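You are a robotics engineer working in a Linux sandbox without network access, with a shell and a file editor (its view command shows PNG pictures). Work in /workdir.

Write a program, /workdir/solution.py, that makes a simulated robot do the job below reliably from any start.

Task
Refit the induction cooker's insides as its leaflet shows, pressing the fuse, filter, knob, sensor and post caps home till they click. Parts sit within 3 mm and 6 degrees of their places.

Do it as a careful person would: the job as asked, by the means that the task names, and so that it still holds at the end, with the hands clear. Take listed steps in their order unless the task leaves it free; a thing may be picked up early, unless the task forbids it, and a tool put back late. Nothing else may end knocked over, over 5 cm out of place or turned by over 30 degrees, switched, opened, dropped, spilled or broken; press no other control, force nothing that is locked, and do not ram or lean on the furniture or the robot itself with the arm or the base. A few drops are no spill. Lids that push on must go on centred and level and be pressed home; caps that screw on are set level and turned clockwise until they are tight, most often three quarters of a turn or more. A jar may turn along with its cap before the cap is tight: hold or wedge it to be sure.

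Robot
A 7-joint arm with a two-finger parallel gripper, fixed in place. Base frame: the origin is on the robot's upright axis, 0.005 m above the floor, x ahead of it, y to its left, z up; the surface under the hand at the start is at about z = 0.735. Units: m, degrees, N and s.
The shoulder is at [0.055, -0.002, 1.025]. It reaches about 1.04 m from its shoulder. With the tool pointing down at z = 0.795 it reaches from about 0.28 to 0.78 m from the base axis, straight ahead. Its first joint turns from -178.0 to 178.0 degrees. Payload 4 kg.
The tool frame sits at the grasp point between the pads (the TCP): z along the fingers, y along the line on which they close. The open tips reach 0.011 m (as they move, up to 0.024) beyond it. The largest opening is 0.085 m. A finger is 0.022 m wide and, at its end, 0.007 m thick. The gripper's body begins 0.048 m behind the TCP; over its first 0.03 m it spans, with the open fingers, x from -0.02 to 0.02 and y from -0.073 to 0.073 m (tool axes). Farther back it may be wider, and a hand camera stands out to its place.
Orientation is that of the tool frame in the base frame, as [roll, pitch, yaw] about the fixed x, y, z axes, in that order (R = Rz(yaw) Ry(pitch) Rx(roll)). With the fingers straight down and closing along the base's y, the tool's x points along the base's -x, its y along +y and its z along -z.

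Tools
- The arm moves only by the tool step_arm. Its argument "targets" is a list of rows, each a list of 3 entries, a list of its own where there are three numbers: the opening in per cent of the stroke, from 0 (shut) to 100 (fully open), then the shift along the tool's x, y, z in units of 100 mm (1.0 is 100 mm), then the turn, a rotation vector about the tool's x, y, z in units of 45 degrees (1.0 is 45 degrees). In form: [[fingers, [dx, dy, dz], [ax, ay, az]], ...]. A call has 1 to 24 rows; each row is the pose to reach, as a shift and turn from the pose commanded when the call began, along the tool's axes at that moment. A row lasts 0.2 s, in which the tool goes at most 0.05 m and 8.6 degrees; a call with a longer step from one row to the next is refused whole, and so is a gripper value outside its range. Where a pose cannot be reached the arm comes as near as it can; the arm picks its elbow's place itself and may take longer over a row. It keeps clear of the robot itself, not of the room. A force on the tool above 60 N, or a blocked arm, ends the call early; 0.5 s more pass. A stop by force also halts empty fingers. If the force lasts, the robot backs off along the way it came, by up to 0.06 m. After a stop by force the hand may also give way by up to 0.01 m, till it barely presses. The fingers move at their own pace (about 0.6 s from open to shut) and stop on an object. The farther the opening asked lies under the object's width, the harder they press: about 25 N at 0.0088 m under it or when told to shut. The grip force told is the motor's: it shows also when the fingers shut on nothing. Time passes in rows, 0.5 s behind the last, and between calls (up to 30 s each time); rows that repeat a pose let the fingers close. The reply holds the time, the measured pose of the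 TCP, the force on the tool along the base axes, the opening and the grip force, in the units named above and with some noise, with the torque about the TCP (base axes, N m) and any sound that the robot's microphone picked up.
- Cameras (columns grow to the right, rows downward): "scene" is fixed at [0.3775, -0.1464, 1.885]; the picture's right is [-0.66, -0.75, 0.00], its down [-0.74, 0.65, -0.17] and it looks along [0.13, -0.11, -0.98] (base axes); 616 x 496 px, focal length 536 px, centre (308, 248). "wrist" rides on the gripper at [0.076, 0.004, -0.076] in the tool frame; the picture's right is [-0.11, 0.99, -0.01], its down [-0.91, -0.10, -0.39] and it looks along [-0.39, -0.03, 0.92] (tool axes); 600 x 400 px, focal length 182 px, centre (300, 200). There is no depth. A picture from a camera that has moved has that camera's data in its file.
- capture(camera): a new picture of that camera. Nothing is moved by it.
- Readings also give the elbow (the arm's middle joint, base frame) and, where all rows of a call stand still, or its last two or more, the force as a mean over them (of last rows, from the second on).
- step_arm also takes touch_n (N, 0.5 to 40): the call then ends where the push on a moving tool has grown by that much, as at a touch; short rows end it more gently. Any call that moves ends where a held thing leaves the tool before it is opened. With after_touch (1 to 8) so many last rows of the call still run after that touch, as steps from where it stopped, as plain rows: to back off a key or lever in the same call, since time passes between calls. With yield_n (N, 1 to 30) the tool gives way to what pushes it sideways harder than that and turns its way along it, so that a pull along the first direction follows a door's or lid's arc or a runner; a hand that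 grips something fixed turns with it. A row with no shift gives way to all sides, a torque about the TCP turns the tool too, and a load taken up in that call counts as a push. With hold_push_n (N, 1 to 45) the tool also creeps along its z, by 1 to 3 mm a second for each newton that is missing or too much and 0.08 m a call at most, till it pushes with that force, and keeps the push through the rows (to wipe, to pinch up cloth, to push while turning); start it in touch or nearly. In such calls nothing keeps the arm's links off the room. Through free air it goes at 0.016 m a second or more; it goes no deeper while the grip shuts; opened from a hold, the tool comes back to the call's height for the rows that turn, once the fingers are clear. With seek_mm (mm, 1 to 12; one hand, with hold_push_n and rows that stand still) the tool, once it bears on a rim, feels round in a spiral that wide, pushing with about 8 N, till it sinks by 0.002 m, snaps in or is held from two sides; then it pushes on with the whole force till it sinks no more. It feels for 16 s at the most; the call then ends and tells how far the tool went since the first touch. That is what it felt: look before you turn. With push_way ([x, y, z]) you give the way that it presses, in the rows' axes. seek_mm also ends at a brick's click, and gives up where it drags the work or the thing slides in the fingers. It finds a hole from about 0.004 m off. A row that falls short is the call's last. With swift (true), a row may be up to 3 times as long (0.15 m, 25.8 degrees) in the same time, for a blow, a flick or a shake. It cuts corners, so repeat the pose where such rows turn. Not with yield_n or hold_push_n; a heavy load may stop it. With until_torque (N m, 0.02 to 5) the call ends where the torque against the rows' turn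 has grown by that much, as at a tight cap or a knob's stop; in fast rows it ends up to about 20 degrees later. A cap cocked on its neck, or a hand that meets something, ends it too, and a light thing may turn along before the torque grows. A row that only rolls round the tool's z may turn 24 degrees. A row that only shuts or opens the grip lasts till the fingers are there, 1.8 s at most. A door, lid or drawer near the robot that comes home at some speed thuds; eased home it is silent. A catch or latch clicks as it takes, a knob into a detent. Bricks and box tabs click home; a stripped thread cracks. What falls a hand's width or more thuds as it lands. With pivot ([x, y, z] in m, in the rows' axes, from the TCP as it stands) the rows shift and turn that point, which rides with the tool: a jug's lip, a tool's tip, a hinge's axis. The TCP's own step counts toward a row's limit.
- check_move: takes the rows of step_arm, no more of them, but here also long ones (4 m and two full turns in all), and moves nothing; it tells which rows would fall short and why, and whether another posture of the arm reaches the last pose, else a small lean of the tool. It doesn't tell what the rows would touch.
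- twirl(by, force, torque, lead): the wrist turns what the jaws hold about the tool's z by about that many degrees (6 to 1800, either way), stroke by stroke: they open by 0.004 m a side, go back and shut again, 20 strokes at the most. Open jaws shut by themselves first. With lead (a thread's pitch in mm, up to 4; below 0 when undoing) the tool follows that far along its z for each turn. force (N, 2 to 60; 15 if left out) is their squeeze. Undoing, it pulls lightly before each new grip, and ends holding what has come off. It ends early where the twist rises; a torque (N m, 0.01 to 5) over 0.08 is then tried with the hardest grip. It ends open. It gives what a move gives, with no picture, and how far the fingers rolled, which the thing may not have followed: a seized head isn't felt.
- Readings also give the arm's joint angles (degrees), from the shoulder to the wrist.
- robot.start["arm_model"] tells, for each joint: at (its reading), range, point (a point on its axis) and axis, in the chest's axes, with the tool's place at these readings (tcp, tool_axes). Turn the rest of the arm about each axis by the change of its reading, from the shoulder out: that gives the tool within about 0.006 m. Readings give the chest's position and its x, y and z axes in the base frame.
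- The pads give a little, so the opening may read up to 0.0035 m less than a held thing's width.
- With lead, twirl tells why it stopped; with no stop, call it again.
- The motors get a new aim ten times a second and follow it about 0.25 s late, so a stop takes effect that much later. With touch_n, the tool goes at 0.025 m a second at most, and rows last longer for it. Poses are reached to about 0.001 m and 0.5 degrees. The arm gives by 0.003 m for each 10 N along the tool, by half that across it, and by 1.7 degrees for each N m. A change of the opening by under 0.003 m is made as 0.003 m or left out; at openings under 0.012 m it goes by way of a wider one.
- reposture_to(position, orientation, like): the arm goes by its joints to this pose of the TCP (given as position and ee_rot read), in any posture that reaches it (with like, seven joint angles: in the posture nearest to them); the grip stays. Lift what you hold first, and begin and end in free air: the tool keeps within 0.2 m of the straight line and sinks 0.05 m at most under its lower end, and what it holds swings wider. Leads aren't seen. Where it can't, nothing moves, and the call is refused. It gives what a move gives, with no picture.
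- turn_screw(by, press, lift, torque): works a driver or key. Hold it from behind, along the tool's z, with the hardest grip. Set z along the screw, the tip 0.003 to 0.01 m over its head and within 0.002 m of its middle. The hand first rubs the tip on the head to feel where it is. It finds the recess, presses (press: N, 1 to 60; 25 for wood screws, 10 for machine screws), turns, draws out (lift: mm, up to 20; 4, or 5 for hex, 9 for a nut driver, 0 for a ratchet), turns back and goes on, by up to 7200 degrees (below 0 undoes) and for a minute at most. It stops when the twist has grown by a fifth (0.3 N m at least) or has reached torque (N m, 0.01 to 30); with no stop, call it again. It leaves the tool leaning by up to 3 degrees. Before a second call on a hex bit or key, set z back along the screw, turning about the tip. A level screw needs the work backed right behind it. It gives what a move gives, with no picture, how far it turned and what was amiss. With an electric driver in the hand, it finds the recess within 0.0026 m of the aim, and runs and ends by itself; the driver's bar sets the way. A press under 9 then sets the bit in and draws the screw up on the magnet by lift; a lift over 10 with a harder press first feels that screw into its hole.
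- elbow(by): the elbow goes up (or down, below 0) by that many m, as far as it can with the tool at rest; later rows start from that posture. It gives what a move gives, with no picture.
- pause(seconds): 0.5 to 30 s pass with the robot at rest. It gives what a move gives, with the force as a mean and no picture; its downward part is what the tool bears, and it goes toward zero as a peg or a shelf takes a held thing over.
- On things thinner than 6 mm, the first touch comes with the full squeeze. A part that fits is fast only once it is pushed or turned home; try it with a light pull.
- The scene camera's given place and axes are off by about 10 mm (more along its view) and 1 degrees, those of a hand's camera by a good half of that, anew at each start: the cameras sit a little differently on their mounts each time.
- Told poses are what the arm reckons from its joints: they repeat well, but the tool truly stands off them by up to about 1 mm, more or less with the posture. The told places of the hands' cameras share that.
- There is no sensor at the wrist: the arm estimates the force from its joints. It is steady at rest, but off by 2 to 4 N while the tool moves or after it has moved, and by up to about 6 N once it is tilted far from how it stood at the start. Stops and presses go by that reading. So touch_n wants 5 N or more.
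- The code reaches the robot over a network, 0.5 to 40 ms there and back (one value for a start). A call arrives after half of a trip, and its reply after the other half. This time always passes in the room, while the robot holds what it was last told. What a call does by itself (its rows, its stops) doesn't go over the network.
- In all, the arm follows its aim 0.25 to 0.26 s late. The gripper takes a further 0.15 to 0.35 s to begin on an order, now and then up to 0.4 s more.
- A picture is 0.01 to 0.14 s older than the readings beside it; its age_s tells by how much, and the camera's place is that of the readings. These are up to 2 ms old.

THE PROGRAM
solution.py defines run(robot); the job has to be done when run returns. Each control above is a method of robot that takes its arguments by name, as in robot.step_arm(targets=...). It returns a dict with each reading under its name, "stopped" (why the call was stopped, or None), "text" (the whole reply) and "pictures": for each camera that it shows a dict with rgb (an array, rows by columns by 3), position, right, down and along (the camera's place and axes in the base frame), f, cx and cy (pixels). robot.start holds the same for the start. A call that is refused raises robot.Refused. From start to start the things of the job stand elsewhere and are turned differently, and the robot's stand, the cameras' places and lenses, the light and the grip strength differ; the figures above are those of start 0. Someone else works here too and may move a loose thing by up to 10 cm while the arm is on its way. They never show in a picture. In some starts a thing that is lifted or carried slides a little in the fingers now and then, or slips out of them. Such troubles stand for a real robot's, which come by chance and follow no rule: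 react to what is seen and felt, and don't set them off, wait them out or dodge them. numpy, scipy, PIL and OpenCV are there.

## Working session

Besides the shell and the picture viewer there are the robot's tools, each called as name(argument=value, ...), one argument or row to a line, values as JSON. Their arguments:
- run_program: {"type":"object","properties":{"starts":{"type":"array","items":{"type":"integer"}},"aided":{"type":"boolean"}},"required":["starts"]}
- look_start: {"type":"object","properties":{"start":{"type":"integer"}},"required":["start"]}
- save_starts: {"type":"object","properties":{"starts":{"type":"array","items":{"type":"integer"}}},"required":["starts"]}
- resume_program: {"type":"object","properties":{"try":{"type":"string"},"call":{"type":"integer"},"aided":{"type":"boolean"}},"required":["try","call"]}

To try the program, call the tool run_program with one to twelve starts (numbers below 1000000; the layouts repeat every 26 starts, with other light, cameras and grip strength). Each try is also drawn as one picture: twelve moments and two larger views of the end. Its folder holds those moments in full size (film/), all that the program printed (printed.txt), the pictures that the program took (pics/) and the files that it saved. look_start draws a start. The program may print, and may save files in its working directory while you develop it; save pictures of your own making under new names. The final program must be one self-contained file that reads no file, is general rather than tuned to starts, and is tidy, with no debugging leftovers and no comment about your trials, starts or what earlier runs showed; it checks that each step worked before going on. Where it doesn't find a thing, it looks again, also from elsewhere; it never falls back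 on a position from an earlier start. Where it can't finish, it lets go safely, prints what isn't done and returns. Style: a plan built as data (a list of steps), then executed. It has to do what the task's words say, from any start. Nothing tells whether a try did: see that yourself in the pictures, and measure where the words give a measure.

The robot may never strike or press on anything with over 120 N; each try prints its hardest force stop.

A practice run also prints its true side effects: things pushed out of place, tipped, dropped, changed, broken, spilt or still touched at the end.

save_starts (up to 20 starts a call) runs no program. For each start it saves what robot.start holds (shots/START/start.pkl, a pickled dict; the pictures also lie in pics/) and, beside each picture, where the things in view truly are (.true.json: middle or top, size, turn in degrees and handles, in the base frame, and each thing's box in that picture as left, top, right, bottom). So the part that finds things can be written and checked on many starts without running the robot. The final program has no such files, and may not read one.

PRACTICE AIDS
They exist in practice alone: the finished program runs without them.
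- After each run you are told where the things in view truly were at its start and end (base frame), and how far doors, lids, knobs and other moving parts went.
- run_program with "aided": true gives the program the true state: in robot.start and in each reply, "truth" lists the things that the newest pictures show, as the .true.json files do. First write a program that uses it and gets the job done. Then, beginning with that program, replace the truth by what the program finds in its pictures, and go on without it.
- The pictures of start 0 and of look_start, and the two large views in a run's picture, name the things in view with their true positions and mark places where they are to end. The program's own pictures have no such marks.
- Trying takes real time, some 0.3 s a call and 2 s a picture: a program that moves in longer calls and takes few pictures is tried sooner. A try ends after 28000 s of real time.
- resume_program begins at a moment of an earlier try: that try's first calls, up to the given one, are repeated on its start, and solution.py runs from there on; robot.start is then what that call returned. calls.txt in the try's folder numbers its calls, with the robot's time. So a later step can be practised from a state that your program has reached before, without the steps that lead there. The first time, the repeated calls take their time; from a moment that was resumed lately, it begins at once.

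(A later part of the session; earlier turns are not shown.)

run_program(
  starts=[17,18,19,20,21,22],
  aided=true,
)

```text
start 17: the program ran to its end; ended at 1246 s after 453 calls; force stops 0; side effects: none; picture: runs/019_start17/film.png
truly, at the start (base frame, m): cooker chassis middle [0.358, -0.509, 0.764], turned -127.0 degrees; power board middle [0.702, -0.341, 0.748], turned 39.0 degrees; heat sink middle [0.634, -0.254, 0.747], turned 49.0 degrees; cooling fan middle [0.576, -0.194, 0.743], turned -117.0 degrees; display board middle [0.474, -0.193, 0.744], turned -136.0 degrees; induction coil middle [0.242, -0.816, 0.743], turned -76.0 degrees; blue sleeve middle [0.09, -0.526, 0.748], turned 145.0 degrees; blue sleeve middle [-0.007, -0.652, 0.748], turned -134.0 degrees; blue sleeve middle [0.211, -0.399, 0.748], turned 35.0 degrees; ceramic fuse middle [0.607, -0.103, 0.747], turned 113.0 degrees; mains filter middle [0.71, -0.219, 0.746], turned 17.0 degrees; red dial knob middle [0.53, -0.297, 0.742], turned -163.0 degrees; heat sensor middle [0.048, -0.616, 0.743], turned -110.0 degrees; green post cap middle [0.194, -0.651, 0.742], turned 50.0 degrees; green post cap middle [0.039, -0.658, 0.742], turned 46.0 degrees; green post cap middle [0.144, -0.545, 0.742], turned -31.0 degrees
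truly, at the end (base frame, m): cooker chassis middle [0.359, -0.509, 0.764], turned -127.0 degrees; power board middle [0.429, -0.562, 0.762], turned -127.0 degrees; heat sink middle [0.471, -0.532, 0.763], turned -126.0 degrees; cooling fan middle [0.576, -0.194, 0.743], turned -117.0 degrees; display board middle [0.474, -0.193, 0.744], turned -136.0 degrees; induction coil middle [0.242, -0.816, 0.743], turned -76.0 degrees; blue sleeve middle [0.09, -0.526, 0.748], turned 145.0 degrees; blue sleeve middle [-0.007, -0.652, 0.748], turned -134.0 degrees; blue sleeve middle [0.211, -0.399, 0.748], turned 35.0 degrees; ceramic fuse middle [0.43, -0.551, 0.756], turned 86.0 degrees; mains filter middle [0.71, -0.219, 0.746], turned 17.0 degrees; red dial knob middle [0.53, -0.297, 0.742], turned -163.0 degrees; heat sensor middle [0.048, -0.616, 0.743], turned -110.0 degrees; green post cap middle [0.194, -0.651, 0.742], turned 50.0 degrees; green post cap middle [0.039, -0.658, 0.742], turned 46.0 degrees; green post cap middle [0.144, -0.545, 0.742], turned -31.0 degrees
Mishap: DROPPED power board.
Mishap: DROPPED fuse.
Mishap: the hand cannot get at the fuse.
Mishap: the fuse is not where it was seen.
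Mishap: the hand cannot get at the fuse.
Mishap: the fuse is not where it was seen.
Mishap: the fuse is not where it was seen.
Mishap: the hand cannot get at the fuse.
Mishap: the fuse is not where it was seen.
Mishap: the fuse is not where it was seen.
Mishap: the fuse is not where it was seen.
Mishap: the fuse does not lie as it was seen.
Mishap: the hand cannot get at the fuse.
Stopped, as the fuse could not be fitted. Not done: fuse, filter, fan, display board, knob, sleeve, sleeve, sleeve, coil, heat sensor, post cap, post cap, post cap.

start 18: the program ran to its end; ended at 1947 s after 959 calls; force stops 0; side effects: none; picture: runs/019_start18/film.png
truly, at the start (base frame, m): cooker chassis middle [0.555, -0.166, 0.766], turned -103.0 degrees; power board middle [0.711, 0.164, 0.749], turned -82.0 degrees; heat sink middle [0.591, 0.036, 0.747], turned -94.0 degrees; cooling fan middle [0.582, 0.254, 0.744], turned 80.0 degrees; display board middle [0.406, 0.116, 0.744], turned -96.0 degrees; induction coil middle [0.57, -0.43, 0.744], turned -95.0 degrees; blue sleeve middle [0.382, -0.441, 0.749], turned 170.0 degrees; blue sleeve middle [0.437, -0.398, 0.749], turned 1.0 degrees; blue sleeve middle [0.383, -0.072, 0.749], turned 56.0 degrees; ceramic fuse middle [0.492, 0.036, 0.748], turned 71.0 degrees; mains filter middle [0.496, 0.174, 0.747], turned -38.0 degrees; red dial knob middle [0.58, 0.18, 0.742], turned -34.0 degrees; heat sensor middle [0.364, -0.216, 0.744], turned -55.0 degrees; green post cap middle [0.405, -0.598, 0.742], turned -155.0 degrees; green post cap middle [0.394, -0.376, 0.742], turned -37.0 degrees; green post cap middle [0.355, -0.483, 0.742], turned -72.0 degrees
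truly, at the end (base frame, m): cooker chassis middle [0.556, -0.166, 0.766], turned -103.0 degrees; power board middle [0.646, -0.187, 0.764], turned -103.0 degrees; heat sink middle [0.674, -0.139, 0.765], turned -103.0 degrees; cooling fan middle [0.533, -0.101, 0.752], turned 77.0 degrees; display board middle [0.436, -0.139, 0.759], turned -103.0 degrees; induction coil middle [0.552, -0.165, 0.792], turned -103.0 degrees; blue sleeve middle [0.568, -0.264, 0.768], turned -162.0 degrees; blue sleeve middle [0.473, -0.147, 0.768], turned 20.0 degrees; blue sleeve middle [0.611, -0.083, 0.768], turned -158.0 degrees; mains filter middle [0.507, -0.214, 0.755], turned -103.0 degrees; red dial knob middle [0.425, -0.185, 0.767], turned -150.0 degrees; heat sensor middle [0.408, -0.236, 0.752], turned 64.0 degrees; green post cap middle [0.405, -0.598, 0.742], turned -155.0 degrees; green post cap middle [0.394, -0.376, 0.742], turned -37.0 degrees; green post cap middle [0.355, -0.483, 0.742], turned -72.0 degrees
Mishap: DROPPED power board.
Mishap: DROPPED filter.
Mishap: DROPPED heat sensor.
Mishap: the heat sensor is not where it was seen.
Mishap: the hand cannot get at the heat sensor.
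Mishap: the heat sensor is not where it was seen.
Mishap: the heat sensor is not where it was seen.
Mishap: the heat sensor does not lie as it was seen.
Mishap: the heat sensor is not where it was seen.
Mishap: the heat sensor is not where it was seen.
Mishap: the heat sensor is not where it was seen.
Mishap: the heat sensor is not where it was seen.
Mishap: the hand cannot get at the heat sensor.
Mishap: the heat sensor is not where it was seen.
Stopped, as the heat sensor could not be fitted. Not done: heat sensor, post cap, post cap, post cap.

start 19: the program ran to its end; ended at 1140 s after 806 calls; force stops 0; side effects: none; picture: runs/019_start19/film.png
truly, at the start (base frame, m): cooker chassis middle [0.433, -0.395, 0.762], turned -149.0 degrees; power board middle [0.748, -0.262, 0.746], turned -158.0 degrees; heat sink middle [0.666, -0.177, 0.745], turned -171.0 degrees; cooling fan middle [0.685, -0.03, 0.742], turned 60.0 degrees; display board middle [0.497, -0.12, 0.742], turned -127.0 degrees; induction coil middle [0.321, -0.757, 0.742], turned 130.0 degrees; blue sleeve middle [0.499, -0.587, 0.746], turned -31.0 degrees; blue sleeve middle [0.207, -0.402, 0.746], turned -14.0 degrees; blue sleeve middle [0.013, -0.604, 0.746], turned -155.0 degrees; ceramic fuse middle [0.584, -0.202, 0.745], turned 70.0 degrees; mains filter middle [0.52, -0.205, 0.745], turned 36.0 degrees; red dial knob middle [0.22, -0.456, 0.74], turned -91.0 degrees; heat sensor middle [0.291, -0.48, 0.742], turned -90.0 degrees; green post cap middle [0.591, -0.124, 0.74], turned -74.0 degrees; green post cap middle [0.237, -0.487, 0.74], turned -155.0 degrees; green post cap middle [0.125, -0.492, 0.74], turned 35.0 degrees
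truly, at the end (base frame, m): cooker chassis middle [0.433, -0.395, 0.762], turned -149.0 degrees; power board middle [0.477, -0.467, 0.76], turned -149.0 degrees; heat sink middle [0.525, -0.455, 0.761], turned -149.0 degrees; cooling fan middle [0.461, -0.339, 0.749], turned 31.0 degrees; display board middle [0.375, -0.301, 0.756], turned -149.0 degrees; induction coil middle [0.432, -0.392, 0.785], turned -149.0 degrees; blue sleeve middle [0.378, -0.465, 0.764], turned 96.0 degrees; blue sleeve middle [0.393, -0.329, 0.764], turned -117.0 degrees; ceramic fuse middle [0.422, -0.482, 0.757], turned 31.0 degrees; mains filter middle [0.371, -0.394, 0.752], turned 31.0 degrees; red dial knob middle [0.339, -0.323, 0.762], turned 15.0 degrees; heat sensor middle [0.294, -0.486, 0.742], turned -10.0 degrees; green post cap middle [0.591, -0.124, 0.74], turned -74.0 degrees; green post cap middle [0.237, -0.487, 0.74], turned -155.0 degrees; green post cap middle [0.125, -0.492, 0.74], turned 35.0 degrees
Mishap: DROPPED filter.
Mishap: DROPPED sleeve.
Mishap: DROPPED sleeve.
Mishap: DROPPED heat sensor.
Mishap: the fingers did not close on the heat sensor.
Mishap: the fingers did not close on the heat sensor.
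Mishap: the fingers did not close on the heat sensor.
Mishap: the fingers did not close on the heat sensor.
Mishap: the fingers did not close on the heat sensor.
Mishap: the fingers did not close on the heat sensor.
Mishap: the fingers did not close on the heat sensor.
Mishap: the fingers did not close on the heat sensor.
Mishap: the fingers did not close on the heat sensor.
Mishap: the fingers did not close on the heat sensor.
Mishap: the fingers did not close on the heat sensor.
Stopped, as the heat sensor could not be fitted. Not done: heat sensor, post cap, post cap, post cap.

start 20: the program ran to its end; ended at 1042 s after 448 calls; force stops 0; side effects: none; picture: runs/019_start20/film.png
truly, at the start (base frame, m): cooker chassis middle [0.369, -0.482, 0.777], turned -123.0 degrees; power board middle [0.6, -0.332, 0.76], turned -129.0 degrees; heat sink middle [0.467, -0.226, 0.759], turned -154.0 degrees; cooling fan middle [0.581, -0.128, 0.755], turned 174.0 degrees; display board middle [0.375, -0.22, 0.756], turned -134.0 degrees; induction coil middle [0.181, -0.751, 0.755], turned -37.0 degrees; blue sleeve middle [0.187, -0.571, 0.761], turned 163.0 degrees; blue sleeve middle [0.25, -0.656, 0.761], turned 158.0 degrees; blue sleeve middle [0.28, -0.285, 0.761], turned -162.0 degrees; ceramic fuse middle [0.059, -0.608, 0.759], turned -95.0 degrees; mains filter middle [0.131, -0.432, 0.759], turned 170.0 degrees; red dial knob middle [0.616, -0.487, 0.754], turned 64.0 degrees; heat sensor middle [0.566, -0.246, 0.755], turned 68.0 degrees; green post cap middle [0.014, -0.655, 0.754], turned -79.0 degrees; green post cap middle [0.081, -0.474, 0.754], turned 54.0 degrees; green post cap middle [-0.011, -0.582, 0.754],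 turned 86.0 degrees
truly, at the end (base frame, m): cooker chassis middle [0.369, -0.482, 0.777], turned -123.0 degrees; power board middle [0.57, -0.385, 0.779], turned -130.0 degrees; heat sink middle [0.467, -0.226, 0.759], turned -154.0 degrees; cooling fan middle [0.581, -0.128, 0.755], turned 174.0 degrees; display board middle [0.375, -0.22, 0.756], turned -134.0 degrees; induction coil middle [0.181, -0.751, 0.755], turned -37.0 degrees; blue sleeve middle [0.187, -0.571, 0.761], turned 163.0 degrees; blue sleeve middle [0.25, -0.656, 0.761], turned 158.0 degrees; blue sleeve middle [0.28, -0.285, 0.761], turned -162.0 degrees; ceramic fuse middle [0.059, -0.608, 0.759], turned -95.0 degrees; mains filter middle [0.131, -0.432, 0.759], turned 170.0 degrees; red dial knob middle [0.616, -0.487, 0.754], turned 64.0 degrees; heat sensor middle [0.566, -0.246, 0.755], turned 68.0 degrees; green post cap middle [0.014, -0.655, 0.754], turned -79.0 degrees; green post cap middle [0.081, -0.474, 0.754], turned 54.0 degrees; green post cap middle [-0.011, -0.582, 0.754], turned 86.0 degrees
Mishap: DROPPED power board.
Mishap: the power board is not where it was seen.
Mishap: the power board is not where it was seen.
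Mishap: the power board was not found.
Mishap: the power board is not where it was seen.
Mishap: the power board was not found.
Mishap: the power board is not where it was seen.
Mishap: the power board was not found.
Mishap: the power board is not where it was seen.
Mishap: the power board was not found.
Mishap: the power board is not where it was seen.
Mishap: the power board was not found.
Stopped, as the power board could not be fitted. Not done: power board, heat sink, fuse, filter, fan, display board, knob, sleeve, sleeve, sleeve, coil, heat sensor, post cap, post cap, post cap.

start 21: the program ran to its end; ended at 1444 s after 582 calls; force stops 0; side effects: none; picture: runs/019_start21/film.png
truly, at the start (base frame, m): cooker chassis middle [0.424, -0.514, 0.767], turned -156.0 degrees; power board middle [0.768, -0.317, 0.751], turned -180.0 degrees; heat sink middle [0.61, -0.22, 0.749], turned -142.0 degrees; cooling fan middle [0.506, -0.287, 0.746], turned 95.0 degrees; display board middle [0.422, -0.19, 0.746], turned -125.0 degrees; induction coil middle [0.231, -0.797, 0.746], turned -137.0 degrees; blue sleeve middle [0.01, -0.786, 0.751], turned 56.0 degrees; blue sleeve middle [0.536, -0.158, 0.751], turned -82.0 degrees; blue sleeve middle [0.123, -0.612, 0.751], turned -115.0 degrees; ceramic fuse middle [0.585, -0.133, 0.75], turned 39.0 degrees; mains filter middle [0.167, -0.591, 0.749], turned -99.0 degrees; red dial knob middle [0.058, -0.591, 0.744], turned 6.0 degrees; heat sensor middle [0.286, -0.377, 0.746], turned 39.0 degrees; green post cap middle [0.067, -0.631, 0.744], turned 72.0 degrees; green post cap middle [0.605, -0.425, 0.744], turned 69.0 degrees; green post cap middle [0.165, -0.513, 0.744], turned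 -112.0 degrees
truly, at the end (base frame, m): cooker chassis middle [0.424, -0.514, 0.767], turned -156.0 degrees; power board middle [0.687, -0.42, 0.751], turned -170.0 degrees; heat sink middle [0.61, -0.22, 0.749], turned -142.0 degrees; cooling fan middle [0.506, -0.287, 0.746], turned 95.0 degrees; display board middle [0.422, -0.19, 0.746], turned -125.0 degrees; induction coil middle [0.231, -0.797, 0.746], turned -137.0 degrees; blue sleeve middle [0.01, -0.786, 0.751], turned 56.0 degrees; blue sleeve middle [0.536, -0.158, 0.751], turned -82.0 degrees; blue sleeve middle [0.123, -0.612, 0.751], turned -115.0 degrees; ceramic fuse middle [0.585, -0.133, 0.75], turned 39.0 degrees; mains filter middle [0.167, -0.591, 0.749], turned -99.0 degrees; red dial knob middle [0.058, -0.591, 0.744], turned 6.0 degrees; heat sensor middle [0.286, -0.377, 0.746], turned 39.0 degrees; green post cap middle [0.067, -0.631, 0.744], turned 72.0 degrees; green post cap middle [0.598, -0.607, 0.744], turned -124.0 degrees; green post cap middle [0.165, -0.513, 0.744], turned -112.0 degrees
Mishap: DROPPED power board.
Mishap: the power board is not where it was seen.
Mishap: the power board was not found.
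Mishap: the power board was not found.
Mishap: the power board was not found.
Mishap: the power board was not found.
Mishap: the power board was not found.
Mishap: the power board is not where it was seen.
Mishap: the power board was not found.
Mishap: the power board was not found.
Mishap: the power board was not found.
Mishap: the power board was not found.
Stopped, as the power board could not be fitted. Not done: power board, heat sink, fuse, filter, fan, display board, knob, sleeve, sleeve, sleeve, coil, heat sensor, post cap, post cap, post cap.

start 22: the program ran to its end; ended at 1234 s after 687 calls; force stops 1, the hardest at 60 N; side effects: none; picture: runs/019_start22/film.png
truly, at the start (base frame, m): cooker chassis middle [0.337, -0.48, 0.781], turned -130.0 degrees; power board middle [0.625, -0.38, 0.764], turned 44.0 degrees; heat sink middle [0.488, -0.317, 0.763], turned -130.0 degrees; cooling fan middle [0.554, -0.23, 0.759], turned -39.0 degrees; display board middle [0.422, -0.176, 0.76], turned -148.0 degrees; induction coil middle [0.174, -0.812, 0.759], turned 73.0 degrees; blue sleeve middle [0.099, -0.598, 0.764], turned -38.0 degrees; blue sleeve middle [-0.004, -0.654, 0.764], turned 29.0 degrees; blue sleeve middle [0.187, -0.6, 0.764], turned 171.0 degrees; ceramic fuse middle [0.574, -0.124, 0.763], turned -131.0 degrees; mains filter middle [-0.066, -0.658, 0.762], turned -156.0 degrees; red dial knob middle [0.46, -0.211, 0.758], turned -152.0 degrees; heat sensor middle [0.115, -0.556, 0.759], turned 67.0 degrees; green post cap middle [0.268, -0.697, 0.758], turned 45.0 degrees; green post cap middle [-0.006, -0.758, 0.758], turned 102.0 degrees; green post cap middle [0.542, -0.598, 0.758], turned 36.0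 degrees
truly, at the end (base frame, m): cooker chassis middle [0.337, -0.482, 0.781], turned -130.0 degrees; power board middle [0.407, -0.54, 0.778], turned -130.0 degrees; heat sink middle [0.452, -0.511, 0.78], turned 49.0 degrees; cooling fan middle [0.554, -0.23, 0.759], turned -39.0 degrees; display board middle [0.422, -0.176, 0.76], turned -148.0 degrees; induction coil middle [0.174, -0.812, 0.759], turned 73.0 degrees; blue sleeve middle [0.099, -0.598, 0.764], turned -38.0 degrees; blue sleeve middle [-0.004, -0.654, 0.764], turned 29.0 degrees; blue sleeve middle [0.153, -0.697, 0.758], turned 100.0 degrees; ceramic fuse middle [0.355, -0.575, 0.776], turned 50.0 degrees; mains filter middle [0.273, -0.501, 0.77], turned 50.0 degrees; red dial knob middle [0.46, -0.211, 0.758], turned -152.0 degrees; heat sensor middle [0.115, -0.556, 0.759], turned 67.0 degrees; green post cap middle [0.268, -0.697, 0.758], turned 45.0 degrees; green post cap middle [-0.006, -0.758, 0.758], turned 102.0 degrees; green post cap middle [0.542, -0.598, 0.758], turned 36.0 degrees
Mishap: DROPPED power board.
Mishap: DROPPED filter.
Mishap: the filter is not where it was seen.
Mishap: the filter did not click.
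Mishap: the filter did not click.
Mishap: the filter did not click.
Mishap: the filter did not click.
Mishap: the filter did not click.
Mishap: the filter did not click.
Mishap: the filter did not click.
Mishap: the filter did not click.
Mishap: the filter did not click.
Mishap: the filter did not click.
Stopped, as the filter could not be fitted. Not done: filter, fan, display board, knob, sleeve, sleeve, sleeve, coil, heat sensor, post cap, post cap, post cap.
```

```bash
cd /workdir && ls && wc -l src/*.py && cat src/a_geom.py src/b_models.py
```

```text
dev
pics
runs
shots
solution.py
src
start0
v
  171 src/a_geom.py
  195 src/b_models.py
  226 src/c_view.py
  264 src/d_find.py
  131 src/e_arm.py
  716 src/f_job.py
 1703 total
"""Refit the insides of an induction cooker in the order of its leaflet.

Every part has a solid model that is fitted to the edges in the cameras' pictures: on the table, in the
fingers and in its seat.  The job is the list PLAN, which run() works through step by step.
Lengths are in mm, angles in degrees and forces in N; poses are 4x4 matrices.
"""
from collections import namedtuple
from contextlib import suppress
from copy import copy
from functools import lru_cache, partial
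from itertools import chain

import cv2
import numpy as np
from numpy.linalg import inv, norm
from scipy.interpolate import NearestNDInterpolator
from scipy.spatial import Delaunay
from scipy.spatial.distance import cdist
from scipy.spatial.transform import Rotation


class Trouble(Exception):
    """A step did not go as planned."""


# ---------------------------------------------------------------- poses

UP = np.array([0, 0, 1.0])


def pose(shift=(0, 0, 0), turn=(0, 0, 0)):
    """A pose from a shift and a rotation vector."""
    T = np.eye(4)
    T[:3, :3] = cv2.Rodrigues(np.radians(np.array(turn, float)))[0]
    T[:3, 3] = shift
    return T


def at(x=0, y=0, z=0, yaw=0):
    return pose((x, y, z), (0, 0, yaw))


def turned(x=0, y=0, z=0):
    return pose(turn=(x, y, z))


def turn_of(T):
    return Rotation.from_matrix(T[:3, :3]).as_rotvec(degrees=True)


def apply(T, points):
    return np.asarray(points) @ T[:3, :3].T + T[:3, 3]


def shifted(T, by):
    return pose(by) @ T


def unit(v):
    return v / np.maximum(norm(v, axis=-1, keepdims=True), 1e-9)


def heading(v):
    return np.degrees(np.arctan2(v[1], v[0]))


def angle(u, v):
    return np.degrees(np.arccos(np.clip(np.dot(u, v), -1, 1)))


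def wrap(a, period=360):
    return (a + period / 2) % period - period / 2


def project(P, points):
    """Pixels of points under a 3x4 projection; what lies behind the camera lands far outside."""
    q = apply(P, points)
    return q[..., :2] / np.maximum(q[..., 2:], 1e-3)


# ---------------------------------------------------------------- solid models

Solid = namedtuple("Solid", "bottom top colour")


def prism(outline, z0, z1, colour, top=None):
    """A convex solid over a counter-clockwise outline; with no height, it is a mark on a face."""
    rings = [np.c_[ring, np.full(len(outline), float(z))]
             for ring, z in ((outline, z0), (outline if top is None else top, z1))]
    return Solid(*rings, colour)


def arc(x, y, r, first=0, last=345, n=24):
    a = np.radians(np.linspace(first, last, n))
    return np.c_[x + r * np.cos(a), y + r * np.sin(a)]


def box(x, y, length, width, z0, z1, colour, corner=0):
    signs = ((1, 1), (-1, 1), (-1, -1), (1, -1))
    outline = [arc(x + sx * (length / 2 - corner), y + sy * (width / 2 - corner), corner,
                   90 * k, 90 * k + 90, 4 if corner else 1) for k, (sx, sy) in enumerate(signs)]
    return prism(np.vstack(outline), z0, z1, colour)


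def rod(x, y, r, z0, z1, colour, top_r=None, n=24):
    rings = [arc(x, y, radius * (1 + 3.3 / n ** 2), 0, 360 - 360 / n, n) for radius in (r, top_r or r)]
    return prism(rings[0], z0, z1, colour, rings[1])


def moved(T, *solids):
    return [Solid(apply(T, s.bottom), apply(T, s.top), s.colour) for s in solids]


class Shape:
    """A union of convex solids, with points sampled along its edges."""

    def __init__(self, solids, spacing=1.0):
        self.solids, self.spacing = solids, spacing
        self.planes, edges = [], []
        for bottom, top, _ in solids:
            up = unit(np.cross(bottom, np.roll(bottom, -1, 0)).sum(0))
            is_mark = np.allclose(bottom, top)
            top = top + up * 0.02 * is_mark
            sides = unit(np.cross(np.roll(bottom, -1, 0) - bottom, top - bottom))
            self.planes.append(np.c_[np.vstack([sides, up, -up]),
                                     np.r_[(sides * bottom).sum(1), up @ top[0], -up @ bottom[0]]])
            for k in range(len(bottom)):
                edges.append((top[k - 1], top[k], up, up if is_mark else sides[k - 1]))
                if not is_mark:
                    edges += [(bottom[k - 1], bottom[k], -up, sides[k - 1]), (bottom[k], top[k], sides[k - 1], sides[k])]
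        self.edges = np.array(edges)
        lengths = norm(self.edges[:, 1] - self.edges[:, 0], axis=1)
        along = np.interp(np.arange(spacing / 2, lengths.sum(), spacing), np.r_[0, lengths.cumsum()],
                          np.arange(len(lengths) + 1))
        self.along = along
        first, last, self.face_a, self.face_b = self.edges[np.minimum(along.astype(int), len(edges) - 1)].swapaxes(0, 1)
        self.points = first + (last - first) * (along % 1)[:, None]
        self.tangents = unit(last - first)
        self.creased = abs((self.face_a * self.face_b).sum(1) - 0.9) > 0.09999
        self.rank = np.arange(len(along)) * 0.618034 % 1
        self.sparse = self.points[::max(1, round(2 / spacing))]
        corners = [np.vstack(s[:2]) for s in solids]
        self.boxes = np.array([(c.min(0), c.max(0)) for c in corners])
        self.centres = np.array([c.mean(0) for c in corners])
        self.radii = np.array([norm(c - c.mean(0), axis=1).max() for c in corners])
        self.corners = np.vstack(corners)
        self.low, self.high = self.corners.min(0), self.corners.max(0)
        self.middle = (self.low + self.high) / 2

    def cast(self, eye, rays):
        """The first hit of each ray eye + t * ray: its t, the solid's number (-1: none) and the face's normal."""
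        depth, solid, normal = np.full(len(rays), np.inf), np.full(len(rays), -1), np.zeros((len(rays), 3))
        to_centre = self.centres - eye
        near = (to_centre @ unit(rays).T) ** 2 > ((to_centre ** 2).sum(1) - self.radii ** 2)[:, None]
        for k in np.flatnonzero(near.any(1)):
            index, planes = np.flatnonzero(near[k]), self.planes[k]
            slope = rays[index] @ planes[:, :3].T + 1e-12
            t = (planes[:, 3] - planes[:, :3] @ eye) / slope
            entries = np.where(slope < 0, t, 0)
            enter = entries.max(1)
            hit = (enter > 0) & (enter < np.where(slope > 0, t, np.inf).min(1)) & (enter < depth[index])
            index = index[hit]
            depth[index], solid[index], normal[index] = enter[hit], k, planes[entries[hit].argmax(1), :3]
        return depth, solid, normal

    def gap(self, points, limit):
        """How far the nearest of the points stays from the shape (below 0: inside), up to limit."""
        points = points[((points > self.low - limit) & (points < self.high + limit)).all(1)]
        near = ((points > self.boxes[:, :1] - limit) & (points < self.boxes[:, 1:] + limit)).all(2)
        return min([limit] + [(points[inside] @ planes[:, :3].T - planes[:, 3]).max(1).min()
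                              for planes, inside in zip(self.planes, near) if inside.any()])


# ---------------------------------------------------------------- the cooker's parts, at nominal size

COLOURS = dict(table=(146, 129, 99), black=(48, 45, 41), slate=(68, 65, 59), white=(212, 204, 186), green=(52, 90, 52),
               lime=(58, 142, 72), navy=(58, 76, 110), blue=(72, 108, 150), red=(175, 54, 48), yellow=(190, 158, 36),
               copper=(110, 50, 18), brass=(150, 115, 36), wood=(135, 94, 56), metal=(160, 155, 141), hole=(36, 33, 30),
               grey=(100, 98, 90))
POSTS = ((-88, 33), (88, 33), (0, -81))
COIL_Y = 9
FIN_PITCH = 6.89
FUSE_HEIGHT = 13.2
BOTH = (-1, 1)


def pin(x, y, r, z0, z1, taper):
    return [rod(x, y, r, z0, z1 - taper, "metal", n=16), rod(x, y, r, z1 - taper, z1, "metal", 0.6 * r, n=16)]


def eyelet(x, y):
    return [rod(x, y, 4.75, 2, 2, "white"), rod(x, y, 3, 2.02, 2.02, "hole")]


def chassis_shape():
    solids = [box(0, 0, 240, 280, 4, 8, "slate"), box(0, 138.6, 240, 2.8, 8, 29.7, "slate"),
              box(0, -138.6, 234.4, 2.8, 8, 16.7, "slate"), box(0, 0, 160, 200, 0, 4, "slate")]
    solids += [rod(x, y, 5.4, 8, 14, "slate", n=16) for x in (-85, 0, 85) for y in (58, 118)]
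    solids += [box(x, -117, 3.6, 23.6, 8, 13.8, "slate") for x in (-35, 45)]
    for k in BOTH:
        solids += [box(118.6 * k, -1.4, 2.8, 277.2, 8, 23.7, "slate"), rod(68 * k, -117, 5.4, 8, 14, "slate", n=16),
                   box(55 + 24.45 * k, -35, 2.1, 28.8, 8, 17, "white"), box(55, -35 + 15.45 * k, 51, 2.1, 8, 17, "white")]
        solids += pin(85 * k, 58, 2.5, 14, 23, 2) + pin(68 * k, -117, 2.5, 14, 23, 2)
        solids += pin(-55 + 22.5 * k, -35 + 22.5 * k, 2, 8, 22, 1.5)
    for x, y in POSTS:
        solids += [rod(x, y, 6.9, 8, 18, "slate", n=16)] + pin(x, y, 3.5, 18, 60, 3)
    return Shape(solids)


def power_board_shape():
    solids = [box(0, 0, 190, 80, 0, 2, "green"), box(12, 18, 29.6, 17.6, 2, 27.3, "black"),
              box(12, -16, 29.6, 17.6, 2, 27.3, "black"), rod(62, 19, 13.6, 2, 16.4, "copper"),
              box(-48, -21, 11.8, 9.8, 2, 12.6, "yellow"), box(-71, -20.2, 17.7, 7.6, 2, 5.3, "black"),
              rod(-28, -22, 3, 2, 13.6, "metal", n=16), rod(85.8, 25.7, 4.6, 2, 16.6, "metal", n=16),
              rod(85.6, 7.5, 3.3, 2, 13.8, "metal", n=16)]
    for k in BOTH:
        solids += eyelet(85 * k, -30) + pin(-50 + 33 * k, 16, 1.9, 2, 13.6, 1.5)
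        solids += [box(58 + 14 * k, -16, 5.8, 10.4, 2, 6.4, "brass"), box(58 + 21.1 * k, -16, 2.6, 7, 2, 11, "brass")]
        solids += [box(58 + 14 * k, -16 + 6.5 * j, 5.8, 2.6, 2, 13, "brass") for j in BOTH]
    return Shape(solids)


def display_board_shape():
    solids = [box(0, 0, 150, 30, 0, 2, "navy"), box(-8, 0, 41.7, 17.6, 2, 15.9, "metal"),
              box(-8, 0, 41.6, 17.5, 15.9, 15.9, "black"), box(45, 0, 11.6, 11.6, 2, 8, "metal"),
              rod(45, 0, 2.9, 8, 17, "metal", n=16), rod(45, 0, 2.9, 17, 19, "metal", 2, n=16)]
    for k in BOTH:
        solids += eyelet(68 * k, 0) + [box(-47.5 + 6.5 * k, 0, 5.5, 5.5, 2, 5, "metal")]
    return Shape(solids)


def coil_shape():
    solids = [rod(0, 0, 74.9, 0, 4.7, "black", n=48), rod(0, 0, 70, 4.7, 8, "copper", n=48),
              rod(0, 0, 22.5, 8, 8, "black"), rod(0, 0, 15.9, 4.7, 17.6, "black"), rod(0, 0, 6.2, 17.6, 17.6, "hole")]
    for x, y in POSTS:
        r = np.hypot(x, y - COIL_Y)
        ear = prism(np.vstack([arc(r, 0, 10, -90, 90, 9), [(72, 10), (72, -10)]]), 0, 4.7, "black")
        solids += moved(at(yaw=heading((x, y - COIL_Y))), ear, rod(r, 0, 4.1, 4.7, 4.7, "hole"))
    for a in range(30, 360, 60):
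        solids += moved(at(yaw=a), box(45, 0, 58, 2.8, 8, 8.6, "black"))
    return Shape(solids)


def heat_sink_shape():
    return Shape([box(0, 0, 77.7, 35.9, 0, 3.9, "metal", 2)] + [rod(33 * k, 0, 2.5, 3.9, 3.9, "hole") for k in BOTH]
                 + [box(FIN_PITCH * (k - 3.5), 0, 1.5, 35.8, 3.9, 24.9, "metal") for k in range(8)])


def fan_shape():
    return Shape([box(0, 0, 55.8, 55.8, 0, 17.8, "black", 3.9), rod(0, 0, 24.9, 17.8, 17.8, "hole"),
                  rod(0, 0, 9, 17.82, 17.82, "red")]
                 + [rod(22.5 * k, 22.5 * j, 2.5, 17.8, 17.8, "hole") for k in BOTH for j in BOTH], 0.7)


def fuse_shape():
    return Shape(moved(turned(y=90), rod(0, 0, 4.8, -10, 10, "white"), rod(0, 0, 4.8, 10, 18.8, "metal"),
                       rod(0, 0, 4.8, -18.8, -10, "metal")), 0.5)


def cradle_shape():
    return Shape([box(0, 0, 50, 36, 0, 3.8, "wood")]
                 + [box(15 * k, 7 * j, 5.8, 2.7, 3.8, 13, "wood") for k in BOTH for j in BOTH])


def sensor_shape():
    return Shape([rod(0, 0, 5.3, 0, 8.2, "black"), rod(0, 0, 11, 8.2, 15.5, "white"),
                  rod(0, 0, 11, 15.5, 18, "white", 10.1), rod(0, 0, 6, 18, 18, "metal")], 0.5)


def filter_shape():
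    return Shape([box(0, 0, 43.6, 25.7, 0, 23.8, "yellow")], 0.7)


def knob_shape():
    return Shape([rod(0, 0, 12.8, 0, 14.8, "red")], 0.5)


def sleeve_shape():
    return Shape([rod(0, 0, 7.9, 0, 27.8, "blue"), rod(0, 0, 4, 27.8, 27.8, "hole")], 0.5)


def cap_shape():
    return Shape([rod(0, 0, 8.3, 0, 14.8, "lime")], 0.5)


def leaflet_shape():
    rhombus = np.array([(-35, -12), (11, -27), (35, 12), (-10, 27)])
    card = [box(0, 150, 400, 290, -3, 0, "white"), box(113.5, 49, 56, 64, 0, 0, "black"),
            prism(1.3 * rhombus + (-38, 52), 0, 0, "black"), prism(rhombus + (-154, 213), 0, 0, "black")]
    card += [prism(rhombus + spot, 0, 0, "grey")
             for spot in ((-154, 45), (-154, 130), (0, 130), (77, 130), (-77, 213), (154, 213))]
    card += [box(*spot, 72, 58, 0, 0, "grey") for spot in ((-77, 130), (154, 130), (0, 213), (77, 213))]
    return Shape(moved(turned(x=59), *card), 2)


def fingertip(opening):
    """How far the fingers reach beyond the TCP."""
    return np.sqrt(57.5 ** 2 - (opening / 2 - 5.7) ** 2) - 33.3


def plate(outline, half_width):
    """A piece of the gripper with this outline in the tool's y and z."""
    return moved(turned(y=90) @ at(yaw=90), prism(np.array(outline), -half_width, half_width, "black"))


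def link(a, b, half_width, r=6):
    way = heading(b - a)
    return plate(np.vstack([arc(*b, r, way - 90, way + 90, 5), arc(*a, r, way + 90, way + 270, 5)]), half_width)


@lru_cache(100)
def hand_shape(opening):
    y, z = opening / 2, fingertip(opening)
    swing = heading((y - 5.7, z + 33.3)) - 57.3
    root, inner, outer, drive = np.array([(13, -77.9), (y + 7.9, z - 44.5), (y + 25.8, z - 50.6), (30.6, -83.9)])
    knuckle = arc(*drive, 32.1, swing, swing, 1)[0]
    finger = (plate([(y, z), (y, z - 37.2), (y + 6.6, z - 37.2), (y + 6.6, z)], 11)
              + plate([(y + 6, z - 6.9), (y + 6, z - 40), (y + 13.4, z - 40), (y + 13.1, z - 6.9)], 7.5)
              + link(inner, outer, 7.5) + link(inner, root, 12.2) + link(root + 0.66 * (inner - root), root, 17)
              + link(outer, knuckle, 12) + link(drive, knuckle, 10, 8))
    palm = [box(0, 0, 60, 76, -90, -63, "black", 16), rod(0, 0, 42, -150, -90, "black", n=12),
            rod(0, 0, 50, -350, -150, "black", n=12)]
    cameras = [box(80, 0, 56, 56, -110, -52, "black"), box(55, 0, 60, 100, -200, -110, "black")]
    return Shape(finger + moved(at(yaw=180), *finger) + palm + cameras)


# ---------------------------------------------------------------- the job

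# A grip: its middle, the lowest height for the fingertips, the direction they close in and the width they hold.
Grip = namedtuple("Grip", "x y z yaw width")
# A kind of part looks the same after a turn by its period; round parts are tried at every ROUND degrees.
Kind = namedtuple("Kind", "name shape period grips weight", defaults=[1])
ROUND = 15

CHASSIS = Kind("chassis", chassis_shape(), 360, ())
LEAFLET = Kind("leaflet", leaflet_shape(), 360, ())
CRADLE = Kind("fuse rest", cradle_shape(), 180, ())
LOADED_CRADLE = Kind("fuse on its rest", Shape(CRADLE.shape.solids + moved(at(z=FUSE_HEIGHT), *fuse_shape().solids)), 180, ())
POWER_BOARD = Kind("power board", power_board_shape(), 360,
                   (Grip(12, 1, 7, 90, 52), Grip(12, 18, 8, 0, 30), Grip(12, -16, 14, 0, 30)), 3)
HEAT_SINK = Kind("heat sink", heat_sink_shape(), 180, (Grip(0, 0, 13, 90, 36), Grip(0, 0, 14.5, 0, 50)))
FUSE = Kind("fuse", fuse_shape(), 180, (Grip(0, 0, -3.3, 90, 9.6),))
FILTER = Kind("filter", filter_shape(), 180, (Grip(0, 0, 12, 90, 26), Grip(0, 0, 12, 0, 44)))
FAN = Kind("fan", fan_shape(), 90, (Grip(0, 0, 5, 90, 56),))
DISPLAY = Kind("display board", display_board_shape(), 360, (Grip(-5, 0, 4.5, 90, 18), Grip(-8, 0, 6.5, 0, 42)))
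KNOB = Kind("knob", knob_shape(), ROUND, (Grip(0, 0, 3, 90, 25.6),))
SLEEVE = Kind("sleeve", sleeve_shape(), ROUND, (Grip(0, 0, 12, 90, 16),))
COIL = Kind("coil", coil_shape(), 360, tuple(Grip(0, 0, 9.8, yaw, 32) for yaw in range(0, 180, ROUND)), 8)
SENSOR = Kind("heat sensor", sensor_shape(), ROUND, (Grip(0, 0, 9.7, 90, 22),))
CAP = Kind("post cap", cap_shape(), ROUND, (Grip(0, 0, 3, 90, 16.6),))

# A step: the part, what it goes on, its seat there, the height above the seat at which they meet, and whether it clicks.
Step = namedtuple("Step", "kind host seat entry clicks")
PLAN = [
    Step(POWER_BOARD, CHASSIS, at(0, 88, 14), 9, False),
    Step(HEAT_SINK, POWER_BOARD, at(-50, 16, 2), 12, False),
    Step(FUSE, POWER_BOARD, at(58, -16, 11.2), 7, True),
    Step(FILTER, CHASSIS, at(55, -35, 8), 9, True),
    Step(FAN, CHASSIS, at(-55, -35, 8), 14, False),
    Step(DISPLAY, CHASSIS, at(0, -117, 14), 9, False),
    Step(KNOB, DISPLAY, at(45, 0, 9.1), 10, True),
    *[Step(SLEEVE, CHASSIS, at(x, y, 18), 42, False) for x, y in POSTS],
    Step(COIL, CHASSIS, at(0, COIL_Y, 46), 14, False),
    Step(SENSOR, COIL, at(0, 0, 9.6), 8, True),
    *[Step(CAP, CHASSIS, at(x, y, 51), 9, True) for x, y in POSTS],
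]
```

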